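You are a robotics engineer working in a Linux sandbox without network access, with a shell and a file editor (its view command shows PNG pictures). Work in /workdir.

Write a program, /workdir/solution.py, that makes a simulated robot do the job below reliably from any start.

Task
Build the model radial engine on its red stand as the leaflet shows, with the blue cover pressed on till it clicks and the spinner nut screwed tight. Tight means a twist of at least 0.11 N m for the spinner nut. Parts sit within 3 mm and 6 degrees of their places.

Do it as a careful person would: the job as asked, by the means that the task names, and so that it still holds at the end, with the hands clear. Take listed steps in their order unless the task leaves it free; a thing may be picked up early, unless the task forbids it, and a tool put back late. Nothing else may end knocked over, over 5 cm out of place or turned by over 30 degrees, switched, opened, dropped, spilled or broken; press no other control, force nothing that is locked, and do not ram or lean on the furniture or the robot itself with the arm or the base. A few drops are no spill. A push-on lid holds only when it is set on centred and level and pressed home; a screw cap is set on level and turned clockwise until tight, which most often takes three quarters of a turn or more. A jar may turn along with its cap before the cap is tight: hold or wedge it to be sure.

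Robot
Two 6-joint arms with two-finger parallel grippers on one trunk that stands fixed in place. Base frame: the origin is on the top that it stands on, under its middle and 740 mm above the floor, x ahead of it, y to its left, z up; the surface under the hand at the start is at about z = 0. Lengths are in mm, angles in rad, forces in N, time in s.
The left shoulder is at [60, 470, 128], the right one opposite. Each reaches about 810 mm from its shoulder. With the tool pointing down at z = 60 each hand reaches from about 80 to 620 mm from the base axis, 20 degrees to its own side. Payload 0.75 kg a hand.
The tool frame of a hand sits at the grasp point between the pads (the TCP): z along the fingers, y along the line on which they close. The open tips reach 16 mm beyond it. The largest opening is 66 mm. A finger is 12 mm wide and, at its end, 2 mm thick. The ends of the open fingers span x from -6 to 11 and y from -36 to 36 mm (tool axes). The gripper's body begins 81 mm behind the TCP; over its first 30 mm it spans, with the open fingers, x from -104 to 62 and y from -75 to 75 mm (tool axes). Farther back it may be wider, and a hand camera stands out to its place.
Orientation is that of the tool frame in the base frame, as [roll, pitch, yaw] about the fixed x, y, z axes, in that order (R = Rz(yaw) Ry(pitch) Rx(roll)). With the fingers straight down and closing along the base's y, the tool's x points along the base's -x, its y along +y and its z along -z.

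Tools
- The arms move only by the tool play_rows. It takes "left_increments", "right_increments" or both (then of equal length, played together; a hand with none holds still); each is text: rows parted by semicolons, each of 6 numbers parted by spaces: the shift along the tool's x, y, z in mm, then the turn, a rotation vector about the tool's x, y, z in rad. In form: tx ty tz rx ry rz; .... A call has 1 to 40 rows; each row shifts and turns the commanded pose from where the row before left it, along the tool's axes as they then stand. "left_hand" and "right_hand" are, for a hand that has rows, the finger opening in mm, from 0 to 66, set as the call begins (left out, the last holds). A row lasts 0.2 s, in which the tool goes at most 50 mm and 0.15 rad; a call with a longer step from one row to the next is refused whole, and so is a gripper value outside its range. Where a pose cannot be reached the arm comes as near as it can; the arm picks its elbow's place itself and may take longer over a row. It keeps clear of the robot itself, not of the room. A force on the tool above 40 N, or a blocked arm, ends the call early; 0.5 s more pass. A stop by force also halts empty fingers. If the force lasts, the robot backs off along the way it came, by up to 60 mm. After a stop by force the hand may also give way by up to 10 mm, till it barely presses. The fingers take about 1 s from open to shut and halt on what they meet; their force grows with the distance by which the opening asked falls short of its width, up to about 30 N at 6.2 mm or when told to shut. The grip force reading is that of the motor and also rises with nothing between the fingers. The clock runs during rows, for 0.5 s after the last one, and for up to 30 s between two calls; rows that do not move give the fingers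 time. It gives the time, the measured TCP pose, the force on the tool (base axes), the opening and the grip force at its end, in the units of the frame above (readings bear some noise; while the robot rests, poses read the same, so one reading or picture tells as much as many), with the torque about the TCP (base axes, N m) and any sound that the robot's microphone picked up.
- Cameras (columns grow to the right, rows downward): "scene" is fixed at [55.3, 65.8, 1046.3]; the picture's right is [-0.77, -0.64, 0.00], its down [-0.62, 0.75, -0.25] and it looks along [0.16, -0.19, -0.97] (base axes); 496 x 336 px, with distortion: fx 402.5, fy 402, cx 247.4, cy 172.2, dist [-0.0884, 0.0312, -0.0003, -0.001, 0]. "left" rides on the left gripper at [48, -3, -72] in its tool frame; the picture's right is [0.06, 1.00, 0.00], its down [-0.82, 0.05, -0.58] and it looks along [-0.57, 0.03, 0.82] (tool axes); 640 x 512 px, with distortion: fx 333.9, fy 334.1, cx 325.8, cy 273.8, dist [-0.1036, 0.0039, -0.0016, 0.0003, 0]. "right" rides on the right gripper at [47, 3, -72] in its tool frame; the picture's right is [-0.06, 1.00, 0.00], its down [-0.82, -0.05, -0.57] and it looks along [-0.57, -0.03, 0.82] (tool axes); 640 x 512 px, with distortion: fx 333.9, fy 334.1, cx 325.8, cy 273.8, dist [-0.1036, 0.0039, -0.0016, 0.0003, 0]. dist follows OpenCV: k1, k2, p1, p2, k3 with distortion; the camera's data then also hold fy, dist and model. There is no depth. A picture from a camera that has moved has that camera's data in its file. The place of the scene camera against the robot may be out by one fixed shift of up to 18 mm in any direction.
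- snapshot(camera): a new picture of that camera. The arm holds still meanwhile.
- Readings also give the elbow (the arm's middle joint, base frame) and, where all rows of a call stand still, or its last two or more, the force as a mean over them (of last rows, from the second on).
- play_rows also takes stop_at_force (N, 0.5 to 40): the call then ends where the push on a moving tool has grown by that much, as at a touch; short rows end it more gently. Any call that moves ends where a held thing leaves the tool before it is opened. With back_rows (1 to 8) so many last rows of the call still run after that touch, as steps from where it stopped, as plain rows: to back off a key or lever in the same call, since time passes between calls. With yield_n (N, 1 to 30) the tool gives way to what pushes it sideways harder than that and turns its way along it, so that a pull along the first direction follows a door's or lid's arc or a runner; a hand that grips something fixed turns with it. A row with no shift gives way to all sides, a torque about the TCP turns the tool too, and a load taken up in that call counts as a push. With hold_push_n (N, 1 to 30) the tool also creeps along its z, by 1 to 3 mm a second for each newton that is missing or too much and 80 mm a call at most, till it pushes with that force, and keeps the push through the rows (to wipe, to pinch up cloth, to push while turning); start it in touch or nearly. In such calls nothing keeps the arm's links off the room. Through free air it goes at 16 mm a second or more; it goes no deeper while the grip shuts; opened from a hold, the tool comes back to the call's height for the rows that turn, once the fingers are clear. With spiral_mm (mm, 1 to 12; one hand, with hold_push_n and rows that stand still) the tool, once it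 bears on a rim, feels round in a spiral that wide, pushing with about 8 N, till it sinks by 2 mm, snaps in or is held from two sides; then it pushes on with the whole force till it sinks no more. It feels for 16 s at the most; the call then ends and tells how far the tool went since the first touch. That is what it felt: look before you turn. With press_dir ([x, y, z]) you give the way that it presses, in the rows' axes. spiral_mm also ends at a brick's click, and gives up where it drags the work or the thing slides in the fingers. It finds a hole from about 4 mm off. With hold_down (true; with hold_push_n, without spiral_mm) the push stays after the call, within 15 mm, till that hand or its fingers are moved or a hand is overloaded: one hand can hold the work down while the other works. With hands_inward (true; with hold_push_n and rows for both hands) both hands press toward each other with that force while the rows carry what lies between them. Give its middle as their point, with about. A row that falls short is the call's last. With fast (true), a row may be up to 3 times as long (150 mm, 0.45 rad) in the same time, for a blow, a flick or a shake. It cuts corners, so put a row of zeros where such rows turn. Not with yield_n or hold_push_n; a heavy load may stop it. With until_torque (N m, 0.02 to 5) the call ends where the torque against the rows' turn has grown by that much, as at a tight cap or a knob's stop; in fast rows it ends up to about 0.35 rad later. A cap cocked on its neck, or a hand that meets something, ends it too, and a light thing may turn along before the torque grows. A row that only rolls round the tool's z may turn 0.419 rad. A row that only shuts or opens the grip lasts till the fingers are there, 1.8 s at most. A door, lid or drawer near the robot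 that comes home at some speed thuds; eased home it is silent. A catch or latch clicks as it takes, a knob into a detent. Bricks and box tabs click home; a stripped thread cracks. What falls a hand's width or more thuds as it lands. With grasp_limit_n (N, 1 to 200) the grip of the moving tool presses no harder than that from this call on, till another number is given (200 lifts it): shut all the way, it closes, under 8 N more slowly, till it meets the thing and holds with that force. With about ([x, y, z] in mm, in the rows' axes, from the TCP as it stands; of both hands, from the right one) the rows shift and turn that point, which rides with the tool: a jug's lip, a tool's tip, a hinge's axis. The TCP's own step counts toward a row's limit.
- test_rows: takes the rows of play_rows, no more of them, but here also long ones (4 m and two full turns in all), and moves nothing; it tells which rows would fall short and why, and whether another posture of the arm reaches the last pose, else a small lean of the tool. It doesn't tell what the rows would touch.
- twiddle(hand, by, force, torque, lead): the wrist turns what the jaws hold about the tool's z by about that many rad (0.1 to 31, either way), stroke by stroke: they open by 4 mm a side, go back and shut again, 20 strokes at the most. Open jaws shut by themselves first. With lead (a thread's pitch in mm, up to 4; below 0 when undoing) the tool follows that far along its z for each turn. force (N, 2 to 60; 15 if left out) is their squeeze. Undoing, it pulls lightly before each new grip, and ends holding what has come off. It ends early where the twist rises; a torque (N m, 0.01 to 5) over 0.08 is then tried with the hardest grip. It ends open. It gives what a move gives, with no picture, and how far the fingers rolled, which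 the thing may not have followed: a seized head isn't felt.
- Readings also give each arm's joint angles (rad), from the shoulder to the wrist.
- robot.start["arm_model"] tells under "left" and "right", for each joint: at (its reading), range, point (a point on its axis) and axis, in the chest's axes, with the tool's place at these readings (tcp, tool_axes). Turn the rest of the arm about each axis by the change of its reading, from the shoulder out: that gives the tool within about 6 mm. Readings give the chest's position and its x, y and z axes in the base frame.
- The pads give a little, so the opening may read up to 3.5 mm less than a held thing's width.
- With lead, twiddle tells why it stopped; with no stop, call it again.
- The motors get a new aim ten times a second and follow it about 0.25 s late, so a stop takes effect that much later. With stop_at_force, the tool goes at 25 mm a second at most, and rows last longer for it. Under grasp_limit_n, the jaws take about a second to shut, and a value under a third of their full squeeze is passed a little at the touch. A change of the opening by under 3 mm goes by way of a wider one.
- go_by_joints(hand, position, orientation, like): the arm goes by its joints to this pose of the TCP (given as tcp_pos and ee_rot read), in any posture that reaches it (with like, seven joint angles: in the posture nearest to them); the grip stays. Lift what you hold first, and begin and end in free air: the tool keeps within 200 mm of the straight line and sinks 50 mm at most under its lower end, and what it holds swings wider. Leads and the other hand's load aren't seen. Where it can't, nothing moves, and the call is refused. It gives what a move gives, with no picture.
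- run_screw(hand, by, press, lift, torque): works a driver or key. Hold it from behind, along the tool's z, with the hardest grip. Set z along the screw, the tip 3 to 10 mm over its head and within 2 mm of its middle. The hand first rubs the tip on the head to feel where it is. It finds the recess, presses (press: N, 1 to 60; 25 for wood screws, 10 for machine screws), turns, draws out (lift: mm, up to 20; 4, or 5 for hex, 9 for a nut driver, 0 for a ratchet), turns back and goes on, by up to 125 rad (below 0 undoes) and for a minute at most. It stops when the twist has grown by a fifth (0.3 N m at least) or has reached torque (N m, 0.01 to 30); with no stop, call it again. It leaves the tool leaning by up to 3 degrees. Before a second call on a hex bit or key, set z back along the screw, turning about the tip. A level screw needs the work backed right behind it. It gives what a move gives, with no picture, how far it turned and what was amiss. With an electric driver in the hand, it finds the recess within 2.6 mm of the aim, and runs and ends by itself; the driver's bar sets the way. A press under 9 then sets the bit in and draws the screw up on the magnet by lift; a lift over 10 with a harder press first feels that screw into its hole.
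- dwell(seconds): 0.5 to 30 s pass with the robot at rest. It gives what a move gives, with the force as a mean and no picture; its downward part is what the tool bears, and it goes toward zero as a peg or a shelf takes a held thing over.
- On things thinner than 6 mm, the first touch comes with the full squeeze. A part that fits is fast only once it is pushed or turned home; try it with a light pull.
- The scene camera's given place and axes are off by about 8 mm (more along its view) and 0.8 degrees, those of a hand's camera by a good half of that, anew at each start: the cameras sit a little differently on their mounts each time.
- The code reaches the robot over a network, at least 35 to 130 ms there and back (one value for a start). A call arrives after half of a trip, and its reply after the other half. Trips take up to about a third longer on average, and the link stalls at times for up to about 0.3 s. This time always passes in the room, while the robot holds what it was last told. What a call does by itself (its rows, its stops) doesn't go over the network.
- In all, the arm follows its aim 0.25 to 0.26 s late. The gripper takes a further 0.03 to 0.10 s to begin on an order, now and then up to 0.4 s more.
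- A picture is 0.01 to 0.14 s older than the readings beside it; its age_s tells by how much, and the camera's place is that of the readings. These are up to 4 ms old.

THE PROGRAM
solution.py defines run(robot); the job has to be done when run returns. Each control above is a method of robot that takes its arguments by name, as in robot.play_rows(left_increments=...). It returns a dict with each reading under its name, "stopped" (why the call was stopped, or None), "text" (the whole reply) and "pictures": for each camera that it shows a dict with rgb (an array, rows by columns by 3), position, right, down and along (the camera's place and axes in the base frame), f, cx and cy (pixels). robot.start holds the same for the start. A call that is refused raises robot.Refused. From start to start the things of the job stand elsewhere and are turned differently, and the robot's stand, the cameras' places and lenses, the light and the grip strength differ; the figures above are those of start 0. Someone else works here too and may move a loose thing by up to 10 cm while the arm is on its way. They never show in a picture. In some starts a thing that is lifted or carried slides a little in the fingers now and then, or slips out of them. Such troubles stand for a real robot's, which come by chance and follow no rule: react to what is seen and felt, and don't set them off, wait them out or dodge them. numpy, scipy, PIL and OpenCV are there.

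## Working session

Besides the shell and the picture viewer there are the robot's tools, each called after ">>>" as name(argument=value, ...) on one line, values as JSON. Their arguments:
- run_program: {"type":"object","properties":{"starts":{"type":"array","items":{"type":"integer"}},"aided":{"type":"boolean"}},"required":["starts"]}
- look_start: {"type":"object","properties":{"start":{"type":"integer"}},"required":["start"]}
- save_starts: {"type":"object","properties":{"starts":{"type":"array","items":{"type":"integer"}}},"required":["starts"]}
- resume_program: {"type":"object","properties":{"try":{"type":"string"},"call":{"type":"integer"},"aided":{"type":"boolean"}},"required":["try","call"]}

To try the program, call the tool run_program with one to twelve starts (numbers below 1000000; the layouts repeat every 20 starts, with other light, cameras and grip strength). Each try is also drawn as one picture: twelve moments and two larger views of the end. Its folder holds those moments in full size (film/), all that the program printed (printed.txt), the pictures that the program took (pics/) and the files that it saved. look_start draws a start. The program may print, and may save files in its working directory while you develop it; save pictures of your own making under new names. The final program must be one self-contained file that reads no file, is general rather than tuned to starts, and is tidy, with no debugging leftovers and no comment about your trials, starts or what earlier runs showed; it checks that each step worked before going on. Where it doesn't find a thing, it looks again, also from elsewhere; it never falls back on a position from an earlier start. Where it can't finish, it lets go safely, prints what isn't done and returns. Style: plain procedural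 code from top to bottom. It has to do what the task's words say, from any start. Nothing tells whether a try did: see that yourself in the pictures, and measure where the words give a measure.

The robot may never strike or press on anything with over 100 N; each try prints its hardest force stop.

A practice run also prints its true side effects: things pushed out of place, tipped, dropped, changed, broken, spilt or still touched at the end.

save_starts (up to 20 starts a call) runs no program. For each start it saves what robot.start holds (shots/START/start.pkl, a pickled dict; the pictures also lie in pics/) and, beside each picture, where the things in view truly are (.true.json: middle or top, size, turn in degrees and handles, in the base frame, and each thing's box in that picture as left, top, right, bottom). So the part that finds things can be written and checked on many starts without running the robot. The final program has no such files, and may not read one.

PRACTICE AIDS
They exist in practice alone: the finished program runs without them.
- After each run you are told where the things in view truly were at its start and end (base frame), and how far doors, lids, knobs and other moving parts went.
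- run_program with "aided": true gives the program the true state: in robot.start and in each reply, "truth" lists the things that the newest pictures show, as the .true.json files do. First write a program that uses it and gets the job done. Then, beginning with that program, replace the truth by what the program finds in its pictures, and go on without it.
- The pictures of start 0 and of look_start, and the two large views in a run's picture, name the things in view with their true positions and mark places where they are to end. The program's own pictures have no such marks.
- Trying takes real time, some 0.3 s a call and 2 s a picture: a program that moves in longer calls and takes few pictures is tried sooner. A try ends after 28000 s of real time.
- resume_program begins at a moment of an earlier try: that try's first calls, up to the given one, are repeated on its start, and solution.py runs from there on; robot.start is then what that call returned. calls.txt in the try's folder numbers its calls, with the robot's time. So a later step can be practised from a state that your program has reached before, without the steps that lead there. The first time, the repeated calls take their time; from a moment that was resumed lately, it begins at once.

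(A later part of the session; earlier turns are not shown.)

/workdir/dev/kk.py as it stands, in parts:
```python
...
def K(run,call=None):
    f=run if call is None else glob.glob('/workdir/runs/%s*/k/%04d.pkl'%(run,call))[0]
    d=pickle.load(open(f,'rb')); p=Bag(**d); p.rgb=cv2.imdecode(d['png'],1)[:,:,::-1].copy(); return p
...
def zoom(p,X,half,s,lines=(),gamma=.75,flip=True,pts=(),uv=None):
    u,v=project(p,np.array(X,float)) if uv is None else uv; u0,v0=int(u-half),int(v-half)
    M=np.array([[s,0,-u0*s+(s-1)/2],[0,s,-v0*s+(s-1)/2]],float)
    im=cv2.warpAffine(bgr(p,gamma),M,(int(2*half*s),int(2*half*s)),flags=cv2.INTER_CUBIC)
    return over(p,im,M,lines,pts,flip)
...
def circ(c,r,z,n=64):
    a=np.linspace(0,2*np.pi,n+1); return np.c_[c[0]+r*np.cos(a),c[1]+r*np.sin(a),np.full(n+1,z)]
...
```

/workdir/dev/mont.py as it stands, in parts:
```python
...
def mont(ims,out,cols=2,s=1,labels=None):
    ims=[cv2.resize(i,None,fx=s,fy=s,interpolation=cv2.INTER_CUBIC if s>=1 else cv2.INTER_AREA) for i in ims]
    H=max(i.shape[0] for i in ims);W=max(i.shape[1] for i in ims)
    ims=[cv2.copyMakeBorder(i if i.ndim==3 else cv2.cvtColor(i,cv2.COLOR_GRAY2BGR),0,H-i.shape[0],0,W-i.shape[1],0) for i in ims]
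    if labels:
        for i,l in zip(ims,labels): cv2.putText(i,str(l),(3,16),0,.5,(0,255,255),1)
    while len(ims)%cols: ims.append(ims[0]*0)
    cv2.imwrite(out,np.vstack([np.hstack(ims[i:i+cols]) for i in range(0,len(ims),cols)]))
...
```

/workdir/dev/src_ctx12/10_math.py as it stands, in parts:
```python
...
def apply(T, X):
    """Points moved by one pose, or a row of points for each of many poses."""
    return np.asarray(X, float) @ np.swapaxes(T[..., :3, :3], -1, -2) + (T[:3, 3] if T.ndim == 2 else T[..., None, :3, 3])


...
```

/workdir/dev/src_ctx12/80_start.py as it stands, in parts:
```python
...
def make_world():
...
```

>>> run_program(starts=[232,233,234,235,236,237,238,239,240,245,249,251])

```text
start 232: the program ran to its end; ended at 1181 s after 720 calls; force stops 0; side effects: none; picture: runs/039_start232/film.png
truly, at the start (base frame, mm): exhaust ring middle [401.0, -196.0, 23.0], turned -90.0 degrees; finned cylinder middle [437.0, 237.0, 25.0], turned -90.0 degrees; finned cylinder middle [279.0, 208.0, 25.0], turned 162.0 degrees; finned cylinder middle [204.0, 139.0, 25.0], turned 31.0 degrees; finned cylinder middle [432.0, 125.0, 25.0], turned 97.0 degrees; finned cylinder middle [203.0, 277.0, 25.0], turned -70.0 degrees; finned cylinder middle [153.0, 70.0, 12.0], turned 61.0 degrees; finned cylinder middle [351.0, 152.0, 25.0], turned 130.0 degrees; ignition ring middle [289.0, -232.0, 23.0], turned -90.0 degrees; gear housing middle [340.0, -297.0, 9.0], turned 130.0 degrees; wooden propeller middle [427.0, 319.0, 6.0], turned -5.0 degrees; hub spacer middle [223.0, -128.0, 22.0], turned -90.0 degrees; blue cover middle [154.0, -273.0, 10.0], turned -69.0 degrees; spinner nut middle [223.0, -184.0, 30.0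], turned -90.0 degrees; crankcase middle [373.0, 0.0, 73.0], turned -90.0 degrees; engine project board middle [335.0, 0.0, 13.0], turned -90.0 degrees
truly, at the end (base frame, mm): exhaust ring middle [373.0, 0.0, 38.0], turned 30.0 degrees; finned cylinder middle [361.0, -52.0, 59.0], turned -103.0 degrees; finned cylinder middle [362.0, 52.0, 59.0], turned 103.0 degrees; finned cylinder middle [406.0, -42.0, 59.0], turned -52.0 degrees; finned cylinder middle [407.0, 41.0, 59.0], turned 51.0 degrees; finned cylinder middle [427.0, -1.0, 59.0], turned 0.0 degrees; finned cylinder middle [325.0, -23.0, 59.0], turned -154.0 degrees; finned cylinder middle [325.0, 23.0, 59.0], turned 154.0 degrees; ignition ring middle [373.0, 0.0, 78.0], turned -165.0 degrees; gear housing middle [373.0, -1.0, 96.0], turned -107.0 degrees; wooden propeller middle [373.0, -1.0, 113.0], turned 90.0 degrees; hub spacer middle [373.0, -1.0, 123.0], turned 88.0 degrees; blue cover middle [373.0, 0.0, 77.0], turned 50.0 degrees; spinner nut middle [373.0, 0.0, 139.0], turned 33.0 degrees; red tape gun middle [369.0, -556.0, 29.0], turned 10.0 degrees; address label middle [360.0, -740.0, 75.0], turned -90.0 degrees
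truly, parts that move: brown carton left top flap turns from 90 (shut) to 0 (open) degrees: 0 at the start, 0 to 0 on the way, 0 at the end
The nut has stood up to a twist of 0.23 N m.
The engine is built.

start 233: the program ran to its end; ended at 1053 s after 684 calls; force stops 0; side effects: none; picture: runs/039_start233/film.png
truly, at the start (base frame, mm): exhaust ring middle [401.0, -246.0, 23.0], turned -90.0 degrees; finned cylinder middle [326.0, 166.0, 25.0], turned -174.0 degrees; finned cylinder middle [157.0, 51.0, 14.0], turned -49.0 degrees; finned cylinder middle [169.0, 126.0, 14.0], turned -10.0 degrees; finned cylinder middle [359.0, 278.0, 14.0], turned 34.0 degrees; finned cylinder middle [237.0, 245.0, 20.0], turned 129.0 degrees; finned cylinder middle [486.0, 250.0, 14.0], turned -178.0 degrees; finned cylinder middle [240.0, 50.0, 25.0], turned 123.0 degrees; ignition ring middle [289.0, -282.0, 23.0], turned -90.0 degrees; gear housing middle [231.0, -109.0, 20.0], turned 113.0 degrees; wooden propeller middle [165.0, -183.0, 6.0], turned 97.0 degrees; hub spacer middle [223.0, -178.0, 22.0], turned -90.0 degrees; blue cover middle [371.0, 96.0, 23.0], turned -76.0 degrees; spinner nut middle [223.0, -234.0, 30.0], turned -90.0 degrees; crankcase middle [373.0, -50.0, 73.0], turned -90.0 degrees; engine project board middle [335.0, -50.0, 13.0], turned -90.0 degrees
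truly, at the end (base frame, mm): exhaust ring middle [373.0, -50.0, 38.0], turned 33.0 degrees; finned cylinder middle [407.0, -8.0, 59.0], turned 51.0 degrees; finned cylinder middle [407.0, -92.0, 59.0], turned -52.0 degrees; finned cylinder middle [362.0, -102.0, 59.0], turned -103.0 degrees; finned cylinder middle [325.0, -27.0, 59.0], turned 154.0 degrees; finned cylinder middle [325.0, -73.0, 59.0], turned -154.0 degrees; finned cylinder middle [362.0, 2.0, 59.0], turned 103.0 degrees; finned cylinder middle [427.0, -50.0, 59.0], turned 0.0 degrees; ignition ring middle [373.0, -50.0, 78.0], turned -141.0 degrees; gear housing middle [374.0, -50.0, 96.0], turned 177.0 degrees; wooden propeller middle [373.0, -50.0, 113.0], turned -90.0 degrees; hub spacer middle [373.0, -50.0, 123.0], turned -5.0 degrees; blue cover middle [373.0, -50.0, 77.0], turned 59.0 degrees; spinner nut middle [373.0, -50.0, 139.0], turned -163.0 degrees; red tape gun middle [369.0, -606.0, 29.0], turned 10.0 degrees; address label middle [360.0, -790.0, 75.0], turned -90.0 degrees
The nut has stood up to a twist of 0.19 N m.
The engine is built.

start 234: the program ran to its end; ended at 1034 s after 662 calls; force stops 0; side effects: none; picture: runs/039_start234/film.png
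truly, at the start (base frame, mm): exhaust ring middle [351.0, -246.0, 23.0], turned -90.0 degrees; finned cylinder middle [272.0, 179.0, 25.0], turned 120.0 degrees; finned cylinder middle [413.0, 129.0, 25.0], turned 112.0 degrees; finned cylinder middle [451.0, 216.0, 14.0], turned 92.0 degrees; finned cylinder middle [118.0, 150.0, 14.0], turned 113.0 degrees; finned cylinder middle [396.0, 275.0, 14.0], turned 97.0 degrees; finned cylinder middle [290.0, 269.0, 14.0], turned 11.0 degrees; finned cylinder middle [398.0, 65.0, 25.0], turned -172.0 degrees; ignition ring middle [239.0, -282.0, 23.0], turned -90.0 degrees; gear housing middle [122.0, -244.0, 9.0], turned 54.0 degrees; wooden propeller middle [181.0, -2.0, 24.0], turned -90.0 degrees; hub spacer middle [173.0, -178.0, 22.0], turned -90.0 degrees; blue cover middle [287.0, -374.0, 10.0], turned -119.0 degrees; spinner nut middle [173.0, -234.0, 30.0], turned -90.0 degrees; crankcase middle [323.0, -50.0, 73.0], turned -90.0 degrees; engine project board middle [285.0, -50.0, 13.0], turned -90.0 degrees
truly, at the end (base frame, mm): exhaust ring middle [323.0, -51.0, 38.0], turned 35.0 degrees; finned cylinder middle [275.0, -74.0, 59.0], turned -155.0 degrees; finned cylinder middle [311.0, -103.0, 59.0], turned -103.0 degrees; finned cylinder middle [275.0, -27.0, 59.0], turned 154.0 degrees; finned cylinder middle [356.0, -93.0, 59.0], turned -52.0 degrees; finned cylinder middle [312.0, 2.0, 59.0], turned 102.0 degrees; finned cylinder middle [377.0, -51.0, 59.0], turned 0.0 degrees; finned cylinder middle [357.0, -9.0, 59.0], turned 51.0 degrees; ignition ring middle [323.0, -50.0, 78.0], turned 178.0 degrees; gear housing middle [323.0, -51.0, 96.0], turned -85.0 degrees; wooden propeller middle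 [323.0, -51.0, 113.0], turned -90.0 degrees; hub spacer middle [323.0, -51.0, 123.0], turned 162.0 degrees; blue cover middle [323.0, -51.0, 77.0], turned -99.0 degrees; spinner nut middle [323.0, -51.0, 139.0], turned -145.0 degrees; red tape gun middle [319.0, -606.0, 29.0], turned 10.0 degrees; address label middle [310.0, -790.0, 75.0], turned -90.0 degrees
The nut has stood up to a twist of 0.23 N m.
The engine is built.

start 235: the program ran to its end; ended at 804 s after 553 calls; force stops 0; side effects: none; picture: runs/039_start235/film.png
truly, at the start (base frame, mm): exhaust ring middle [401.0, -146.0, 23.0], turned -90.0 degrees; finned cylinder middle [238.0, 346.0, 18.0], turned 61.0 degrees; finned cylinder middle [487.0, 352.0, 14.0], turned -156.0 degrees; finned cylinder middle [171.0, 79.0, 14.0], turned -64.0 degrees; finned cylinder middle [358.0, 368.0, 14.0], turned -161.0 degrees; finned cylinder middle [330.0, 155.0, 25.0], turned 156.0 degrees; finned cylinder middle [171.0, 165.0, 14.0], turned -109.0 degrees; finned cylinder middle [193.0, 347.0, 20.0], turned 112.0 degrees; ignition ring middle [289.0, -182.0, 23.0], turned -90.0 degrees; gear housing middle [186.0, -247.0, 9.0], turned -4.0 degrees; wooden propeller middle [231.0, 98.0, 24.0], turned -90.0 degrees; hub spacer middle [223.0, -78.0, 22.0], turned -90.0 degrees; blue cover middle [293.0, -86.0, 28.0], turned -90.0 degrees; spinner nut middle [223.0, -134.0, 30.0], turned -90.0 degrees; crankcase middle [373.0, 50.0, 73.0], turned -90.0 degrees; engine project board middle [335.0, 50.0, 13.0], turned -90.0 degrees
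truly, at the end (base frame, mm): exhaust ring middle [370.0, 66.0, 41.0], turned 88.0 degrees; finned cylinder middle [238.0, 347.0, 18.0], turned 61.0 degrees; finned cylinder middle [407.0, 91.0, 59.0], turned 51.0 degrees; finned cylinder middle [437.0, -64.0, 23.0], turned 108.0 degrees; finned cylinder middle [362.0, 101.0, 59.0], turned 103.0 degrees; finned cylinder middle [428.0, 49.0, 60.0], turned 0.0 degrees; finned cylinder middle [362.0, -4.0, 65.0], turned -103.0 degrees; finned cylinder middle [193.0, 347.0, 20.0], turned 113.0 degrees; ignition ring middle [290.0, -183.0, 23.0], turned -90.0 degrees; gear housing middle [186.0, -247.0, 9.0], turned -4.0 degrees; wooden propeller middle [232.0, 97.0, 24.0], turned -90.0 degrees; hub spacer middle [224.0, -79.0, 22.0], turned -90.0 degrees; blue cover middle [294.0, -87.0, 28.0], turned -90.0 degrees; spinner nut middle [224.0, -135.0, 30.0], turned -90.0 degrees; red tape gun middle [369.0, -506.0, 29.0], turned 10.0 degrees; address label middle [360.0, -690.0, 75.0], turned -90.0 degrees
Trying again: the finned cylinder has slid too far in the fingers
Trying again: the finned cylinder is not where it was
Trying again: the finned cylinder is not on its seat
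Trying again: the finned cylinder is not on its seat
Trying again: the finned cylinder is not on its seat
Trying again: the finned cylinder is not on its seat
Trying again: the finned cylinder is not on its seat
Trying again: the finned cylinder is not on its seat
Not done: the finned cylinder is not on its seat. Parts not on the engine: finned cylinder, finned cylinder, finned cylinder, blue cover, ignition ring, gear housing, wooden propeller, hub spacer, spinner nut.

start 236: the program ran to its end; ended at 1115 s after 735 calls; force stops 0; side effects: none; picture: runs/039_start236/film.png
truly, at the start (base frame, mm): exhaust ring middle [401.0, -246.0, 23.0], turned -90.0 degrees; finned cylinder middle [386.0, 264.0, 14.0], turned -34.0 degrees; finned cylinder middle [405.0, 126.0, 27.0], turned -145.0 degrees; finned cylinder middle [242.0, 194.0, 25.0], turned -2.0 degrees; finned cylinder middle [155.0, 127.0, 12.0], turned 33.0 degrees; finned cylinder middle [240.0, 259.0, 14.0], turned 27.0 degrees; finned cylinder middle [472.0, 258.0, 14.0], turned -20.0 degrees; finned cylinder middle [159.0, 7.0, 14.0], turned 107.0 degrees; ignition ring middle [289.0, -282.0, 23.0], turned -90.0 degrees; gear housing middle [155.0, -206.0, 9.0], turned 68.0 degrees; wooden propeller middle [231.0, -2.0, 24.0], turned -90.0 degrees; hub spacer middle [223.0, -178.0, 22.0], turned -90.0 degrees; blue cover middle [293.0, -186.0, 28.0], turned -90.0 degrees; spinner nut middle [223.0, -234.0, 30.0], turned -90.0 degrees; crankcase middle [373.0, -50.0, 73.0], turned -90.0 degrees; engine project board middle [335.0, -50.0, 13.0], turned -90.0 degrees
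truly, at the end (base frame, mm): exhaust ring middle [373.0, -50.0, 38.0], turned 34.0 degrees; finned cylinder middle [406.0, -92.0, 59.0], turned -52.0 degrees; finned cylinder middle [325.0, -27.0, 59.0], turned 154.0 degrees; finned cylinder middle [362.0, 2.0, 59.0], turned 103.0 degrees; finned cylinder middle [325.0, -73.0, 59.0], turned -155.0 degrees; finned cylinder middle [407.0, -8.0, 59.0], turned 51.0 degrees; finned cylinder middle [361.0, -102.0, 59.0], turned -103.0 degrees; finned cylinder middle [427.0, -50.0, 59.0], turned 0.0 degrees; ignition ring middle [373.0, -50.0, 78.0], turned -166.0 degrees; gear housing middle [373.0, -50.0, 96.0], turned 88.0 degrees; wooden propeller middle [373.0, -50.0, 113.0], turned 89.0 degrees; hub spacer middle [373.0, -50.0, 123.0], turned -120.0 degrees; blue cover middle [373.0, -50.0, 77.0], turned -81.0 degrees; spinner nut middle [373.0, -50.0, 139.0], turned -110.0 degrees; red tape gun middle [369.0, -606.0, 29.0], turned 10.0 degrees; address label middle [360.0, -790.0, 75.0], turned -90.0 degrees
The nut has stood up to a twist of 0.26 N m.
The engine is built.

start 237: the program ran to its end; ended at 1464 s after 932 calls; force stops 0; side effects: none; picture: runs/039_start237/film.png
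truly, at the start (base frame, mm): exhaust ring middle [401.0, -246.0, 23.0], turned -90.0 degrees; finned cylinder middle [357.0, 283.0, 14.0], turned -107.0 degrees; finned cylinder middle [472.0, 271.0, 14.0], turned -25.0 degrees; finned cylinder middle [342.0, 206.0, 25.0], turned -4.0 degrees; finned cylinder middle [157.0, 211.0, 14.0], turned -33.0 degrees; finned cylinder middle [365.0, 90.0, 25.0], turned 59.0 degrees; finned cylinder middle [416.0, 199.0, 25.0], turned 141.0 degrees; finned cylinder middle [299.0, 102.0, 25.0], turned -90.0 degrees; ignition ring middle [289.0, -282.0, 23.0], turned -90.0 degrees; gear housing middle [133.0, -298.0, 9.0], turned 15.0 degrees; wooden propeller middle [231.0, -2.0, 24.0], turned -90.0 degrees; hub spacer middle [223.0, -178.0, 22.0], turned -90.0 degrees; blue cover middle [322.0, -360.0, 16.0], turned 96.0 degrees; spinner nut middle [223.0, -234.0, 30.0], turned -90.0 degrees; crankcase middle [373.0, -50.0, 73.0], turned -90.0 degrees; engine project board middle [335.0, -50.0, 13.0], turned -90.0 degrees
truly, at the end (base frame, mm): exhaust ring middle [373.0, -50.0, 38.0], turned -88.0 degrees; finned cylinder middle [407.0, -8.0, 59.0], turned 51.0 degrees; finned cylinder middle [427.0, -50.0, 59.0], turned 0.0 degrees; finned cylinder middle [361.0, 3.0, 59.0], turned 103.0 degrees; finned cylinder middle [407.0, -92.0, 59.0], turned -51.0 degrees; finned cylinder middle [325.0, -26.0, 59.0], turned 154.0 degrees; finned cylinder middle [325.0, -73.0, 59.0], turned -154.0 degrees; finned cylinder middle [361.0, -102.0, 59.0], turned -103.0 degrees; ignition ring middle [373.0, -49.0, 78.0], turned -68.0 degrees; gear housing middle [373.0, -49.0, 96.0], turned -70.0 degrees; wooden propeller middle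 [373.0, -50.0, 113.0], turned 90.0 degrees; hub spacer middle [373.0, -50.0, 123.0], turned -55.0 degrees; blue cover middle [373.0, -50.0, 77.0], turned -72.0 degrees; spinner nut middle [373.0, -50.0, 139.0], turned -28.0 degrees; red tape gun middle [369.0, -606.0, 29.0], turned 10.0 degrees; address label middle [360.0, -790.0, 75.0], turned -90.0 degrees
Trying again: the finned cylinder is not where it was
Trying again: the finned cylinder is not where it was
Trying again: the finned cylinder is not where it was
Trying again: the finned cylinder is not where it was
Trying again: the finned cylinder is not where it was
The nut has stood up to a twist of 0.23 N m.
The engine is built.

start 238: the program ran to its end; ended at 1051 s after 700 calls; force stops 0; side effects: none; picture: runs/039_start238/film.png
truly, at the start (base frame, mm): exhaust ring middle [351.0, -196.0, 23.0], turned -90.0 degrees; finned cylinder middle [473.0, 274.0, 14.0], turned -115.0 degrees; finned cylinder middle [281.0, 240.0, 25.0], turned -55.0 degrees; finned cylinder middle [181.0, 315.0, 12.0], turned -31.0 degrees; finned cylinder middle [111.0, -19.0, 14.0], turned -99.0 degrees; finned cylinder middle [405.0, 127.0, 25.0], turned -148.0 degrees; finned cylinder middle [369.0, 303.0, 18.0], turned 122.0 degrees; finned cylinder middle [192.0, 132.0, 25.0], turned -82.0 degrees; ignition ring middle [239.0, -232.0, 23.0], turned -90.0 degrees; gear housing middle [91.0, -103.0, 9.0], turned -60.0 degrees; wooden propeller middle [98.0, 169.0, 6.0], turned -88.0 degrees; hub spacer middle [173.0, -128.0, 22.0], turned -90.0 degrees; blue cover middle [160.0, -274.0, 23.0], turned -52.0 degrees; spinner nut middle [173.0, -184.0, 30.0], turned -90.0 degrees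; crankcase middle [323.0, 0.0, 73.0], turned -90.0 degrees; engine project board middle [285.0, 0.0, 13.0], turned -90.0 degrees
truly, at the end (base frame, mm): exhaust ring middle [323.0, 0.0, 38.0], turned 95.0 degrees; finned cylinder middle [311.0, -52.0, 59.0], turned -103.0 degrees; finned cylinder middle [356.0, 42.0, 59.0], turned 51.0 degrees; finned cylinder middle [274.0, -23.0, 59.0], turned -155.0 degrees; finned cylinder middle [274.0, 24.0, 59.0], turned 154.0 degrees; finned cylinder middle [356.0, -42.0, 59.0], turned -52.0 degrees; finned cylinder middle [311.0, 52.0, 59.0], turned 103.0 degrees; finned cylinder middle [376.0, 0.0, 59.0], turned 0.0 degrees; ignition ring middle [322.0, 0.0, 78.0], turned -90.0 degrees; gear housing middle [323.0, 0.0, 96.0], turned -26.0 degrees; wooden propeller middle [323.0, 0.0, 113.0], turned 90.0 degrees; hub spacer middle [323.0, 0.0, 123.0], turned 169.0 degrees; blue cover middle [323.0, 0.0, 77.0], turned 140.0 degrees; spinner nut middle [323.0, 0.0, 139.0], turned 63.0 degrees; red tape gun middle [319.0, -556.0, 29.0], turned 10.0 degrees; address label middle [310.0, -740.0, 75.0], turned -90.0 degrees
The nut has stood up to a twist of 0.25 N m.
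The engine is built.

start 239: the program ran to its end; ended at 1004 s after 635 calls; force stops 0; side effects: none; picture: runs/039_start239/film.png
truly, at the start (base frame, mm): exhaust ring middle [401.0, -146.0, 23.0], turned -90.0 degrees; finned cylinder middle [462.0, 255.0, 25.0], turned 88.0 degrees; finned cylinder middle [269.0, 373.0, 14.0], turned -33.0 degrees; finned cylinder middle [272.0, 275.0, 25.0], turned -149.0 degrees; finned cylinder middle [367.0, 180.0, 25.0], turned 133.0 degrees; finned cylinder middle [144.0, 200.0, 14.0], turned 161.0 degrees; finned cylinder middle [474.0, 358.0, 14.0], turned -57.0 degrees; finned cylinder middle [260.0, 185.0, 25.0], turned -47.0 degrees; ignition ring middle [289.0, -182.0, 23.0], turned -90.0 degrees; gear housing middle [143.0, -144.0, 9.0], turned -71.0 degrees; wooden propeller middle [302.0, -244.0, 6.0], turned -1.0 degrees; hub spacer middle [223.0, -78.0, 22.0], turned -90.0 degrees; blue cover middle [166.0, 26.0, 16.0], turned 20.0 degrees; spinner nut middle [223.0, -134.0, 30.0], turned -90.0 degrees; crankcase middle [373.0, 50.0, 73.0], turned -90.0 degrees; engine project board middle [335.0, 50.0, 13.0], turned -90.0 degrees
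truly, at the end (base frame, mm): exhaust ring middle [372.0, 50.0, 38.0], turned -89.0 degrees; finned cylinder middle [361.0, 103.0, 59.0], turned 101.0 degrees; finned cylinder middle [404.0, 8.0, 59.0], turned -53.0 degrees; finned cylinder middle [358.0, -2.0, 59.0], turned -104.0 degrees; finned cylinder middle [323.0, 28.0, 59.0], turned -156.0 degrees; finned cylinder middle [425.0, 49.0, 59.0], turned -1.0 degrees; finned cylinder middle [324.0, 75.0, 59.0], turned 153.0 degrees; finned cylinder middle [406.0, 91.0, 59.0], turned 50.0 degrees; ignition ring middle [371.0, 50.0, 78.0], turned -102.0 degrees; gear housing middle [372.0, 51.0, 96.0], turned 130.0 degrees; wooden propeller middle [371.0, 50.0, 113.0], turned -91.0 degrees; hub spacer middle [372.0, 51.0, 123.0], turned -16.0 degrees; blue cover middle [372.0, 50.0, 77.0], turned 167.0 degrees; spinner nut middle [372.0, 50.0, 139.0], turned -119.0 degrees; red tape gun middle [369.0, -506.0, 29.0], turned 10.0 degrees; address label middle [360.0, -690.0, 75.0], turned -90.0 degrees
The nut has stood up to a twist of 0.24 N m.
The engine is built.

start 240: the program ran to its end; ended at 1158 s after 708 calls; force stops 0; side effects: none; picture: runs/039_start240/film.png
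truly, at the start (base frame, mm): exhaust ring middle [401.0, -246.0, 23.0], turned -90.0 degrees; finned cylinder middle [384.0, 71.0, 25.0], turned 124.0 degrees; finned cylinder middle [424.0, 163.0, 25.0], turned -12.0 degrees; finned cylinder middle [346.0, 149.0, 25.0], turned 76.0 degrees; finned cylinder middle [173.0, 22.0, 14.0], turned -78.0 degrees; finned cylinder middle [456.0, 100.0, 25.0], turned 46.0 degrees; finned cylinder middle [299.0, 50.0, 25.0], turned -177.0 degrees; finned cylinder middle [166.0, -124.0, 12.0], turned -90.0 degrees; ignition ring middle [289.0, -282.0, 23.0], turned -90.0 degrees; gear housing middle [194.0, -344.0, 15.0], turned 57.0 degrees; wooden propeller middle [185.0, 220.0, 12.0], turned -87.0 degrees; hub spacer middle [223.0, -178.0, 22.0], turned -90.0 degrees; blue cover middle [293.0, -186.0, 28.0], turned -90.0 degrees; spinner nut middle [223.0, -234.0, 30.0], turned -90.0 degrees; crankcase middle [373.0, -50.0, 73.0], turned -90.0 degrees; engine project board middle [335.0, -50.0, 13.0], turned -90.0 degrees
truly, at the end (base frame, mm): exhaust ring middle [373.0, -50.0, 38.0], turned 90.0 degrees; finned cylinder middle [361.0, 2.0, 59.0], turned 103.0 degrees; finned cylinder middle [361.0, -102.0, 59.0], turned -103.0 degrees; finned cylinder middle [407.0, -8.0, 59.0], turned 51.0 degrees; finned cylinder middle [407.0, -92.0, 59.0], turned -52.0 degrees; finned cylinder middle [325.0, -27.0, 59.0], turned 154.0 degrees; finned cylinder middle [427.0, -50.0, 59.0], turned 0.0 degrees; finned cylinder middle [325.0, -73.0, 59.0], turned -154.0 degrees; ignition ring middle [373.0, -50.0, 78.0], turned -116.0 degrees; gear housing middle [373.0, -50.0, 96.0], turned -130.0 degrees; wooden propeller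 middle [373.0, -50.0, 113.0], turned 90.0 degrees; hub spacer middle [373.0, -50.0, 123.0], turned -56.0 degrees; blue cover middle [373.0, -50.0, 77.0], turned -156.0 degrees; spinner nut middle [373.0, -50.0, 139.0], turned -14.0 degrees; red tape gun middle [369.0, -606.0, 29.0], turned 10.0 degrees; address label middle [360.0, -790.0, 75.0], turned -90.0 degrees
The nut has stood up to a twist of 0.23 N m.
The engine is built.

start 245: the program ran to its end; ended at 1087 s after 675 calls; force stops 0; side effects: none; picture: runs/039_start245/film.png
truly, at the start (base frame, mm): exhaust ring middle [351.0, -196.0, 23.0], turned -90.0 degrees; finned cylinder middle [462.0, 261.0, 14.0], turned 161.0 degrees; finned cylinder middle [126.0, 264.0, 14.0], turned -105.0 degrees; finned cylinder middle [359.0, 328.0, 14.0], turned 97.0 degrees; finned cylinder middle [221.0, 313.0, 12.0], turned 177.0 degrees; finned cylinder middle [358.0, 189.0, 25.0], turned 45.0 degrees; finned cylinder middle [119.0, 154.0, 14.0], turned 116.0 degrees; finned cylinder middle [280.0, 182.0, 25.0], turned 77.0 degrees; ignition ring middle [239.0, -232.0, 23.0], turned -90.0 degrees; gear housing middle [116.0, -300.0, 9.0], turned 66.0 degrees; wooden propeller middle [181.0, 48.0, 24.0], turned -90.0 degrees; hub spacer middle [173.0, -128.0, 22.0], turned -90.0 degrees; blue cover middle [108.0, -155.0, 10.0], turned 98.0 degrees; spinner nut middle [173.0, -184.0, 30.0], turned -90.0 degrees; crankcase middle [323.0, 0.0, 73.0], turned -90.0 degrees; engine project board middle [285.0, 0.0, 13.0], turned -90.0 degrees
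truly, at the end (base frame, mm): exhaust ring middle [324.0, -1.0, 38.0], turned 35.0 degrees; finned cylinder middle [313.0, 51.0, 59.0], turned 102.0 degrees; finned cylinder middle [311.0, -53.0, 59.0], turned -104.0 degrees; finned cylinder middle [358.0, 40.0, 59.0], turned 51.0 degrees; finned cylinder middle [275.0, -24.0, 59.0], turned -155.0 degrees; finned cylinder middle [377.0, -2.0, 59.0], turned -1.0 degrees; finned cylinder middle [276.0, 22.0, 59.0], turned 154.0 degrees; finned cylinder middle [357.0, -44.0, 59.0], turned -52.0 degrees; ignition ring middle [324.0, -1.0, 78.0], turned -136.0 degrees; gear housing middle [324.0, -1.0, 96.0], turned -178.0 degrees; wooden propeller middle [324.0, -2.0, 113.0], turned 89.0 degrees; hub spacer middle [324.0, -2.0, 123.0], turned 140.0 degrees; blue cover middle [324.0, -1.0, 77.0], turned 54.0 degrees; spinner nut middle [324.0, -1.0, 139.0], turned 13.0 degrees; red tape gun middle [319.0, -556.0, 29.0], turned 10.0 degrees; address label middle [310.0, -740.0, 75.0], turned -90.0 degrees
The nut has stood up to a twist of 0.23 N m.
The engine is built.

start 249: the program ran to its end; ended at 994 s after 661 calls; force stops 0; side effects: none; picture: runs/039_start249/film.png
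truly, at the start (base frame, mm): exhaust ring middle [401.0, -146.0, 23.0], turned -90.0 degrees; finned cylinder middle [242.0, 364.0, 14.0], turned -106.0 degrees; finned cylinder middle [380.0, 370.0, 14.0], turned -60.0 degrees; finned cylinder middle [262.0, 117.0, 25.0], turned 84.0 degrees; finned cylinder middle [219.0, 248.0, 25.0], turned -80.0 degrees; finned cylinder middle [428.0, 165.0, 25.0], turned 88.0 degrees; finned cylinder middle [181.0, 358.0, 14.0], turned -109.0 degrees; finned cylinder middle [152.0, 239.0, 14.0], turned -88.0 degrees; ignition ring middle [289.0, -182.0, 23.0], turned -90.0 degrees; gear housing middle [259.0, -258.0, 9.0], turned -158.0 degrees; wooden propeller middle [136.0, 65.0, 6.0], turned -71.0 degrees; hub spacer middle [223.0, -78.0, 22.0], turned -90.0 degrees; blue cover middle [142.0, -168.0, 10.0], turned -167.0 degrees; spinner nut middle [223.0, -134.0, 30.0], turned -90.0 degrees; crankcase middle [373.0, 50.0, 73.0], turned -90.0 degrees; engine project board middle [335.0, 50.0, 13.0], turned -90.0 degrees
truly, at the end (base frame, mm): exhaust ring middle [373.0, 50.0, 38.0], turned 87.0 degrees; finned cylinder middle [360.0, -2.0, 59.0], turned -103.0 degrees; finned cylinder middle [361.0, 102.0, 59.0], turned 102.0 degrees; finned cylinder middle [324.0, 27.0, 59.0], turned -155.0 degrees; finned cylinder middle [406.0, 8.0, 59.0], turned -52.0 degrees; finned cylinder middle [426.0, 50.0, 59.0], turned 0.0 degrees; finned cylinder middle [325.0, 74.0, 59.0], turned 154.0 degrees; finned cylinder middle [407.0, 91.0, 59.0], turned 51.0 degrees; ignition ring middle [373.0, 50.0, 78.0], turned -95.0 degrees; gear housing middle [373.0, 50.0, 96.0], turned 51.0 degrees; wooden propeller middle [373.0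, 50.0, 113.0], turned 90.0 degrees; hub spacer middle [373.0, 50.0, 123.0], turned -135.0 degrees; blue cover middle [373.0, 50.0, 77.0], turned 47.0 degrees; spinner nut middle [373.0, 50.0, 139.0], turned -63.0 degrees; red tape gun middle [369.0, -506.0, 29.0], turned 10.0 degrees; address label middle [360.0, -690.0, 75.0], turned -90.0 degrees
The nut has stood up to a twist of 0.20 N m.
The engine is built.

start 251: the program ran to its end; ended at 1005 s after 567 calls; force stops 0; side effects: none; picture: runs/039_start251/film.png
truly, at the start (base frame, mm): exhaust ring middle [401.0, -146.0, 23.0], turned -90.0 degrees; finned cylinder middle [424.0, 354.0, 18.0], turned 124.0 degrees; finned cylinder middle [196.0, 361.0, 14.0], turned -153.0 degrees; finned cylinder middle [278.0, 363.0, 14.0], turned 26.0 degrees; finned cylinder middle [463.0, 179.0, 25.0], turned 100.0 degrees; finned cylinder middle [516.0, 305.0, 14.0], turned -152.0 degrees; finned cylinder middle [269.0, 191.0, 25.0], turned 53.0 degrees; finned cylinder middle [248.0, 111.0, 25.0], turned 115.0 degrees; ignition ring middle [289.0, -182.0, 23.0], turned -90.0 degrees; gear housing middle [255.0, -250.0, 9.0], turned -87.0 degrees; wooden propeller middle [140.0, 76.0, 6.0], turned -76.0 degrees; hub spacer middle [223.0, -78.0, 22.0], turned -90.0 degrees; blue cover middle [248.0, 4.0, 21.0], turned 171.0 degrees; spinner nut middle [223.0, -134.0, 30.0], turned -90.0 degrees; crankcase middle [373.0, 50.0, 73.0], turned -90.0 degrees; engine project board middle [335.0, 50.0, 13.0], turned -90.0 degrees
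truly, at the end (base frame, mm): exhaust ring middle [373.0, 50.0, 38.0], turned 88.0 degrees; finned cylinder middle [361.0, -2.0, 59.0], turned -103.0 degrees; finned cylinder middle [361.0, 102.0, 59.0], turned 103.0 degrees; finned cylinder middle [407.0, 92.0, 59.0], turned 51.0 degrees; finned cylinder middle [427.0, 50.0, 59.0], turned 0.0 degrees; finned cylinder middle [325.0, 27.0, 59.0], turned -154.0 degrees; finned cylinder middle [406.0, 8.0, 59.0], turned -51.0 degrees; finned cylinder middle [325.0, 73.0, 59.0], turned 154.0 degrees; ignition ring middle [373.0, 51.0, 78.0], turned 115.0 degrees; gear housing middle [373.0, 50.0, 96.0], turned 34.0 degrees; wooden propeller middle [373.0, 50.0, 113.0], turned -90.0 degrees; hub spacer middle [373.0, 50.0, 123.0], turned 28.0 degrees; blue cover middle [373.0, 50.0, 77.0], turned 103.0 degrees; spinner nut middle [223.0, -134.0, 30.0], turned -90.0 degrees; red tape gun middle [369.0, -506.0, 29.0], turned 10.0 degrees; address label middle [360.0, -690.0, 75.0], turned -90.0 degrees
truly, parts that move: brown carton left top flap turns from 90 (shut) to 0 (open) degrees: 0 at the start, 0 to 0 on the way, 0 at the end; brown carton left bottom flap turns from 90 (shut) to 0 (open) degrees: 0 at the start, 0 to 0 on the way, 0 at the end
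Trying again: the hub spacer is not on its seat
Trying again: the hub spacer is not on its seat
Trying again: the fingers did not close on the hub spacer
Trying again: the fingers did not close on the hub spacer
Trying again: the fingers did not close on the hub spacer
Trying again: the fingers did not close on the hub spacer
Trying again: the fingers did not close on the hub spacer
Not done: the fingers did not close on the hub spacer. Parts not on the engine: hub spacer, spinner nut.
```

```bash
cd /workdir; grep -A400 "STATE spacer" runs/039_start251/dbg.txt | cut -c1-175 | grep -v "by arm\|lined\|over gate" | head -48
```

```text
[454  785] STATE spacer 0 cpu 78
[454  785] MOVE left hub spacer (-150.0 -128.2 17.9 | -0.0 -0.0 -0.4) seat 1.4 grip (8.4 0.0 17.1 | 0.0 20.0 0.0)
[457  796]    place hub spacer (-150.5 -127.8 17.3 | 0.6 2.3 90.1) moved (-0.5 0.3 -0.7 | 0.6 2.3 0.5) 0.70 0.75 
[461  802]    at grip [ 0.58 -0.37 -0.59]
[462  804]    shut 21.5 30.6
[466  809]    in hand  (-0.1 0.3 -0.2 | -0.0 0.3 0.0) 0.60 0.77 [0.52 0.52 0.54] w 21.5 
[470  823]    in hand  (-0.0 0.1 -0.2 | 0.4 -0.1 0.1) 0.66 0.91 [0.63 0.63 0.72] w 21.5 
[470  823]    engine (0.8 -0.0 0.7 | -0.1 -0.3 0.1) 0.59 653 grid [ 1.37 -0.32  0.01 -0.02  0.15 -0.05]
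[475  830]    in hand  (-0.2 0.2 -0.1 | -0.2 -0.1 -0.0) 0.63 0.93 [0.61 0.61 0.63] w 21.5 
[475  830]    engine (0.8 0.2 1.0 | 0.0 -0.3 0.1) 0.59 646 grid [ 1.23 -0.4  -0.3  -0.01  0.13  0.01]
[475  830]    gate 16.2 [-0.36 -1.   10.03]
[476  832]    down [ 0.47 -0.46 -0.97]
[481  839]    engine (0.2 -0.0 1.0 | -0.0 -0.0 0.0) 0.61 803 grid [ 1.29 -0.34  0.17 -0.03  0.13 -0.03]
[481  839]    ON hub spacer (-0.0 0.2 5.3 | -1.2 -3.9 0.2) 0.54 0.82 [0.49 0.51] 
[481  839] TROUBLE the hub spacer is not on its seat 
[481  839] MOVE left hub spacer (0.4 -0.3 125.1 | 0.0 0.0 -179.8) seat 1.4 grip (8.4 0.0 17.1 | 0.0 20.0 0.0)
[484  843]    engine (0.0 0.1 1.6 | -0.1 0.1 0.0) 0.58 878 grid [ 0.83 -0.53 -0.02 -0.03  0.11 -0.03]
[484  843]    place hub spacer (0.1 -1.0 121.4 | -3.4 0.7 150.4) moved (-0.4 -0.9 -4.2 | -3.4 0.6 0.1) 0.60 0.73 
[489  850]    unsettled [ 0.27 -0.71  1.5   0.03 -0.33 -0.13]
[489  850]    at grip [-1.08 -0.57  1.16]
[490  852]    shut 21.9 30.6
[494  857]    in hand  (-0.2 -0.2 1.0 | 1.2 -0.0 0.2) 0.60 0.83 [0.55 0.55 0.59] w 21.9 
[497  861]    in hand  (-0.5 0.3 1.0 | 0.3 -0.0 0.1) 0.60 0.91 [0.57 0.59 0.6 ] w 21.9 
[497  861]    engine (0.7 -0.1 0.6 | -0.0 -0.3 0.1) 0.59 643 grid [ 1.44 -0.63 -0.09 -0.02  0.18 -0.04]
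[507  872]    in hand  (0.9 -0.3 -0.6 | -0.1 0.0 -0.0) 0.62 0.94 [0.6  0.61 0.66] w 21.9 
[507  872]    engine (0.8 -0.1 0.4 | -0.1 -0.3 0.1) 0.58 636 grid [ 1.4  -0.42 -0.04  0.03  0.18  0.03]
[507  872]    gate 16.2 [ 0.83  0.18 11.8 ]
[508  875]    down [ 1.25 -0.21  2.97]
[513  882]    engine (0.3 -0.0 1.0 | -0.0 -0.1 0.0) 0.62 832 grid [ 1.07 -0.43  0.03 -0.04  0.15  0.03]
[513  882]    ON hub spacer (0.2 0.1 6.7 | 1.1 0.0 0.1) 0.60 0.83 [0.54 0.53 0.56] 
[513  882] TROUBLE the hub spacer is not on its seat 
[513  882] MOVE left hub spacer (-0.1 0.0 126.5 | -0.0 -0.0 -179.9) seat 1.4 grip (8.4 0.0 17.1 | 0.0 20.0 0.0)
[516  887]    engine (0.1 0.1 1.3 | -0.1 0.0 0.0) 0.59 895 grid [ 0.79 -0.2   0.06 -0.07  0.06 -0.04]
[516  887]    place hub spacer (-0.3 0.2 130.3 | -2.4 -0.3 150.3) moved (-0.1 -0.0 3.4 | -2.4 -0.4 0.2) 0.60 0.66 
[518  891]    at grip [ 0.25 -0.46  0.22]
[519  893]    shut 5.3 30.8
[519  893] TROUBLE the fingers did not close on the hub spacer 
[521  897] MOVE left hub spacer (-0.3 0.4 130.3 | -0.0 -0.0 150.1) seat 1.4 grip (8.4 0.0 17.1 | 0.0 20.0 0.0)
[524  908]    engine (0.5 0.3 1.2 | -0.0 -0.1 0.0) 0.57 856 grid [ 0.63  0.14  0.46 -0.16  0.2  -0.11]
[524  908]    place hub spacer (0.7 0.4 129.0 | -1.5 -1.4 44.9) moved (0.9 -0.1 -1.1 | -1.6 -1.3 -0.2) 0.55 0.68 
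[527  913]    at grip [-0.03  0.63 -0.1 ]
[528  915]    shut 0.0 22.1
[528  915] TROUBLE the fingers did not close on the hub spacer 
[529  917] MOVE left hub spacer (0.6 0.5 129.0 | -0.0 -0.0 45.0) seat 1.5 grip (8.4 0.0 17.1 | 0.0 20.0 0.0)
[532  926]    engine (0.1 0.0 1.5 | -0.0 0.0 0.0) 0.59 870 grid [ 0.97 -0.14  0.12 -0.05  0.13 -0.  ]
[532  926]    place hub spacer (0.1 -0.1 130.4 | 0.3 -0.8 -150.0) moved (-0.5 -0.3 1.1 | 0.3 -1.0 -0.1) 0.51 0.76 
[537  933]    unsettled [ 0.12  0.3   2.49 -0.05 -0.13  0.2 ]
[537  933]    at grip [-1.13  0.19  2.24]
```

```bash
cd /workdir; cat > /tmp/g.py <<'E'
exec(open('/workdir/dev/kk.py').read())
make_world()
ims=[]
for c in (481,484,513,516):
    p=K('039_start251',c); th=[d for d in p.after][-2]; E=p.after[0]['pose']
    L=[(circ(E[:2,3],11.4,z),col) for z,col in ((118.8+E[2,3],(0,255,0)),(126.8+E[2,3],(0,255,0)))]
    if th['pose'] is not None: L+=[(apply(th['pose'],circ((0,0),11.4,z)),(0,0,255)) for z in (0,8)]
    ims+=[zoom(p,(0,0,122),55,3),zoom(p,(0,0,122),55,3,L)]
mont(ims,'/workdir/v/a.png',4,1,[481,481,484,484,513,513,516,516])
E
./py /tmp/g.py; cat src/40_fit.py
```

```text
# ---------------------------------------------------------------- fitting shapes to pictures

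def in_the_open(kind, X, eye):
    """Which points this shape does not hide from the eye; all in the shape's frame."""
    steps = np.r_[1.2:8:.9, 8:min(2 * kind.radius, 110):1.8]
    return distance_to(kind, X[:, None] + unit(eye - X)[:, None] * steps[:, None]).min(1) > -.35


def outline(kind, eye, count):
    """Points on the edges that show from eye, and for each the way across it, square to the line of sight."""
    X, along, a, b = np.moveaxis(kind.edges, 1, 0)
    ray = unit(eye - X)
    fa, fb = np.sum(a * ray, 1), np.sum(b * ray, 1)
    across = np.cross(along, ray)
    sharp = np.sum(a * b, 1) < .8
    shows = (fa * fb <= 0) | (sharp & (np.minimum(fa, fb) > .12))
    if kind.paints[0] == 'brass':  # seen at a slant, polished walls mirror what is behind them
        shows = np.where(sharp, np.maximum(fa, fb) > .35, shows)
    i = np.nonzero(shows & (norm(across) > .35))[0]
    i = i[np.linspace(0, len(i) - 1, min(len(i), int(1.5 * count))).astype(int)]
    i = i[in_the_open(kind, X[i], eye)]
    return X[i], unit(across[i]) * np.sign(np.sum(across[i] * (a + b)[i], 1))[:, None]


def unobstructed(pic, X, thing, among):
    """Which points lie in the picture, hidden neither by the fingers nor by other things."""
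    eye = pic.camera[:3, 3]
    shown = sample(pic.free, project(pic, X)) > 0
    if thing.held:
        in_picture = sample(pic.names + 1, project(pic, X)) > 0
        shown |= in_picture & (np.abs(apply(pic.mount @ inv(pic.camera), X)[:, 1]) < pic.width / 2 - .3)
    for other in among:
        if other is not thing and other.pose is not None:
            Y, e = apply(inv(other.pose), X), apply(inv(other.pose), eye)
            ray = unit(e - Y)
            t = np.maximum(-np.sum(Y * ray, 1), 0)
            i = np.nonzero(shown & (norm(Y + ray * t[:, None]) < other.kind.radius))[0]
            steps = np.maximum(t[i, None] + np.arange(-other.kind.radius, other.kind.radius, 2), 2)
            shown[i] = distance_to(other.kind, Y[i, None] + ray[i, None] * steps[..., None]).min(1, initial=FAR) > 0
    return shown


def edge_profiles(thing, T, pic, reach, count, among):
    """For points of the outline: how strong an edge the picture has at each half pixel across it."""
    eye = pic.camera[:3, 3]
    X, across = outline(thing.kind, apply(inv(T), eye), count)
    X, across = apply(T, X), across @ T[:3, :3].T
    shown = unobstructed(pic, X, thing, among)
    X, across = X[shown], across[shown]
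    uv = project(pic, X)
    step = project(pic, X + .1 * across) - uv
    along = unit(project(pic, X + .1 * np.cross(across, unit(eye - X))) - uv)
    normal = along[:, ::-1] * [1, -1]
    size = np.sum(step * normal, 1) * 10
    at = uv[:, None] + normal[:, None] * np.arange(-reach - 1, reach + 1.1, .5)[:, None]
    values = sum(sample(pic.tones, at + along[:, None] * side) for side in (-1.5, 0, 1.5)) / 3
    inside = np.all((at > 2) & (at < np.array(pic.free.shape[::-1]) - 3), -1)
    change = norm(values[:, 3:-1] - values[:, 1:-3]) * inside[:, 2:-2] / (values.mean((1, 2))[:, None] + 20)
    return X, across / np.maximum(np.abs(size), .01)[:, None], np.where((size < 0)[:, None], change[:, ::-1], change)


def edge_peaks(change):
    """Where each profile has its edges, to a fraction of a pixel, and how much each counts."""
    before, here, after = change[:, :-2], change[:, 1:-1], change[:, 2:]
    bulge = np.maximum(2 * here - before - after, 1e-6)
    places = (np.arange(here.shape[1]) - here.shape[1] // 2 + np.clip((after - before) / bulge / 2, -.5, .5)) / 2
    strength = np.maximum(here - .025, 0)
    return places, (here >= before) & (here > after), strength / (strength + .15) * here / (change.max(1, keepdims=True) + .02)


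def fit_shape(thing, T, pictures, prior, stages=(7, 4, 2.5), count=260, among=None, riders=()):
    """The pose near T at which the outline of the thing, and of those that ride on it, lies on edges.
    prior(T) gives further residuals."""
    for reach in stages:
        shapes = [(thing, T, count)] + [(rider, T @ inv(thing.pose) @ rider.pose, count // 6) for rider in riders]
        lines = [edge_profiles(one, U, pic, np.ceil(reach), n, S.things if among is None else among)
                 for one, U, n in shapes for pic in pictures]
        X, across, change = [np.concatenate(parts) for parts in zip(*lines)]
        if len(X) < 12:
            return Bag(pose=T, match=0., points=0, weight=np.zeros((6, 6)))
        places, peak, strength = edge_peaks(change)
        J = np.c_[across, np.cross(X - T[:3, 3], across)] / np.sum(across ** 2, 1)[:, None]
        r = prior(T)
        P = np.array([prior(nudged(T, d)) - r for d in np.eye(6) * 1e-4]).T * 1e4
        d = np.zeros(6)
        for width in np.geomspace(.5 * reach, max(.18 * reach, .6), 8):
            off = places - (J @ d)[:, None]
            pull = peak * strength * np.exp(-.5 * (off / width) ** 2)
            total = pull.sum(1)
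            W = total / (total + .08) / (4 * width ** 2)
            H = (J.T * W) @ J + P.T @ P
            d += np.linalg.solve(H, (J.T * W) @ (np.sum(pull * off, 1) / (total + 1e-9)) - P.T @ (r + P @ d))
        T = nudged(T, d)
    return Bag(pose=T, match=np.mean(total / (total + .15)), points=len(X), weight=H)


def near(T, mm, degrees, axes=np.eye(4)):
    """A prior that ties a pose to T, within so much along and about the given axes."""
    scale = np.r_[np.broadcast_to(mm, 3), np.broadcast_to(degrees, 3) * DEG]
    return lambda U: (difference(U, T).reshape(2, 3) @ axes[:3, :3]).ravel() / scale
```

View /workdir/v/a.png

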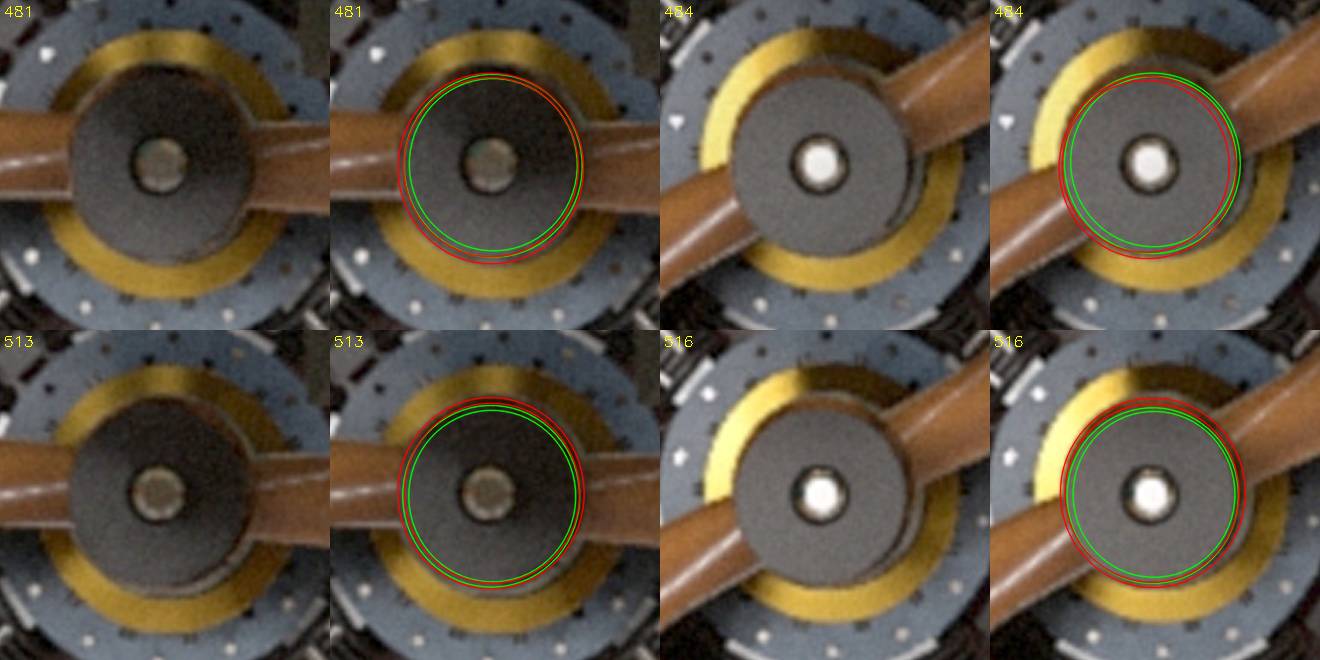

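```bash
cd /workdir; grep -n "TROUBLE" -B3 -A1 runs/039_start237/dbg.txt | cut -c1-185 | head -44
```

```text
72-[73  130] STATE cylinder 0 cpu 19
73-[73  130] MOVE right finned cylinder (-8.2 140.9 23.0 | 0.0 0.0 59.1) seat 2.5 grip (-9.6 0.0 11.3 | 0.0 -24.0 0.0)
74-[76  141]    place finned cylinder (-7.9 141.7 23.1 | -0.1 -0.2 59.6) moved (0.3 0.8 0.1 | -0.1 -0.2 0.6) 0.04 0.05 
75:[76  141] TROUBLE the finned cylinder is not where it was 
76-[86  159]   spot finned cylinder [ 42.78 121.81  37.39] 0.73 0.68 0.81 (46.9 120.7 23.0 | -0.4 -0.4 42.5)
--
181-[295  493]    place finned cylinder (45.6 125.5 23.1 | -0.4 -0.1 -177.0) moved (4.2 7.7 0.1 | -0.3 -0.2 -26.9) 0.44 0.82 
182-[295  493] MOVE left finned cylinder (45.6 125.5 23.0 | -0.0 -0.0 -177.0) park (40.0 120.0 23.0 | 0.0 0.0 -150.0) 3.3 grip (-4.9 0.0 11.0 | 0.0 -0.0 0.0)
183-[298  502]    place finned cylinder (42.0 127.3 23.1 | 0.8 2.0 -175.4) moved (-3.7 1.8 0.1 | 0.8 2.0 1.6) 0.41 0.79 
184:[298  502] TROUBLE the finned cylinder is not where it was 
185-[304  508]   spot finned cylinder [ 54.78 118.81  37.39] 0.63 0.61 0.88 (57.8 118.1 22.6 | 0.8 -0.1 58.3)
--
202-[349  580]    place finned cylinder (36.3 117.6 24.2 | -5.5 -0.3 -151.1) moved (-5.2 -1.6 1.2 | -5.5 -0.4 -0.9) 0.45 0.83 
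203-[349  580] MOVE right finned cylinder (36.3 117.8 23.0 | -0.0 -0.0 -151.0) seat 1.3 grip (-0.7 0.0 8.8 | 0.0 24.0 0.0)
204-[353  595]    place finned cylinder (36.8 116.9 22.3 | -1.6 2.3 -149.4) moved (0.4 -0.9 -0.7 | -1.6 2.4 1.6) 0.31 0.86 
205:[353  595] TROUBLE the finned cylinder is not where it was 
206-[361  611]   spot finned cylinder [-75.22 150.81  37.39] 0.70 0.68 0.87 (-74.0 152.9 23.4 | -0.7 -0.2 -90.1)
--
225-[399  665] STATE cylinder 3 cpu 72
226-[399  665] MOVE left finned cylinder (-73.9 152.9 23.0 | 0.0 0.0 -89.9) seat 7.1 grip (-3.4 0.0 10.5 | 0.0 8.0 0.0)
227-[403  676]    place finned cylinder (-73.4 153.6 23.8 | -3.4 0.4 -89.8) moved (0.6 0.7 0.8 | -3.4 0.4 0.1) 0.32 0.05 
228:[403  676] TROUBLE the finned cylinder is not where it was 
229-[412  687]   spot finned cylinder [ 30.78 112.81  37.39] 0.54 0.61 0.91 (35.5 118.7 23.3 | -29.1 110.7 -113.8)
230-[412  687]   spot finned cylinder [ 14.78 148.81  37.39] 0.53 0.63 0.91 (23.6 145.2 23.9 | 30.4 -109.7 -106.6)
231-[412  687] MOVE left finned cylinder (-74.0 153.1 23.0 | 0.0 0.0 -89.9) seat 0.1 grip (-3.4 0.0 10.5 | 0.0 8.0 0.0)
232-[415  694]    place finned cylinder (-75.3 154.0 23.9 | -0.9 3.5 -88.3) moved (-1.2 0.8 0.9 | -0.8 3.5 1.6) 0.28 0.05 
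233:[415  694] TROUBLE the finned cylinder is not where it was 
234-[424  705]   spot finned cylinder [ 30.78 112.81  37.39] 0.54 0.65 0.86 (35.3 119.1 23.3 | -29.4 112.0 -112.3)
```

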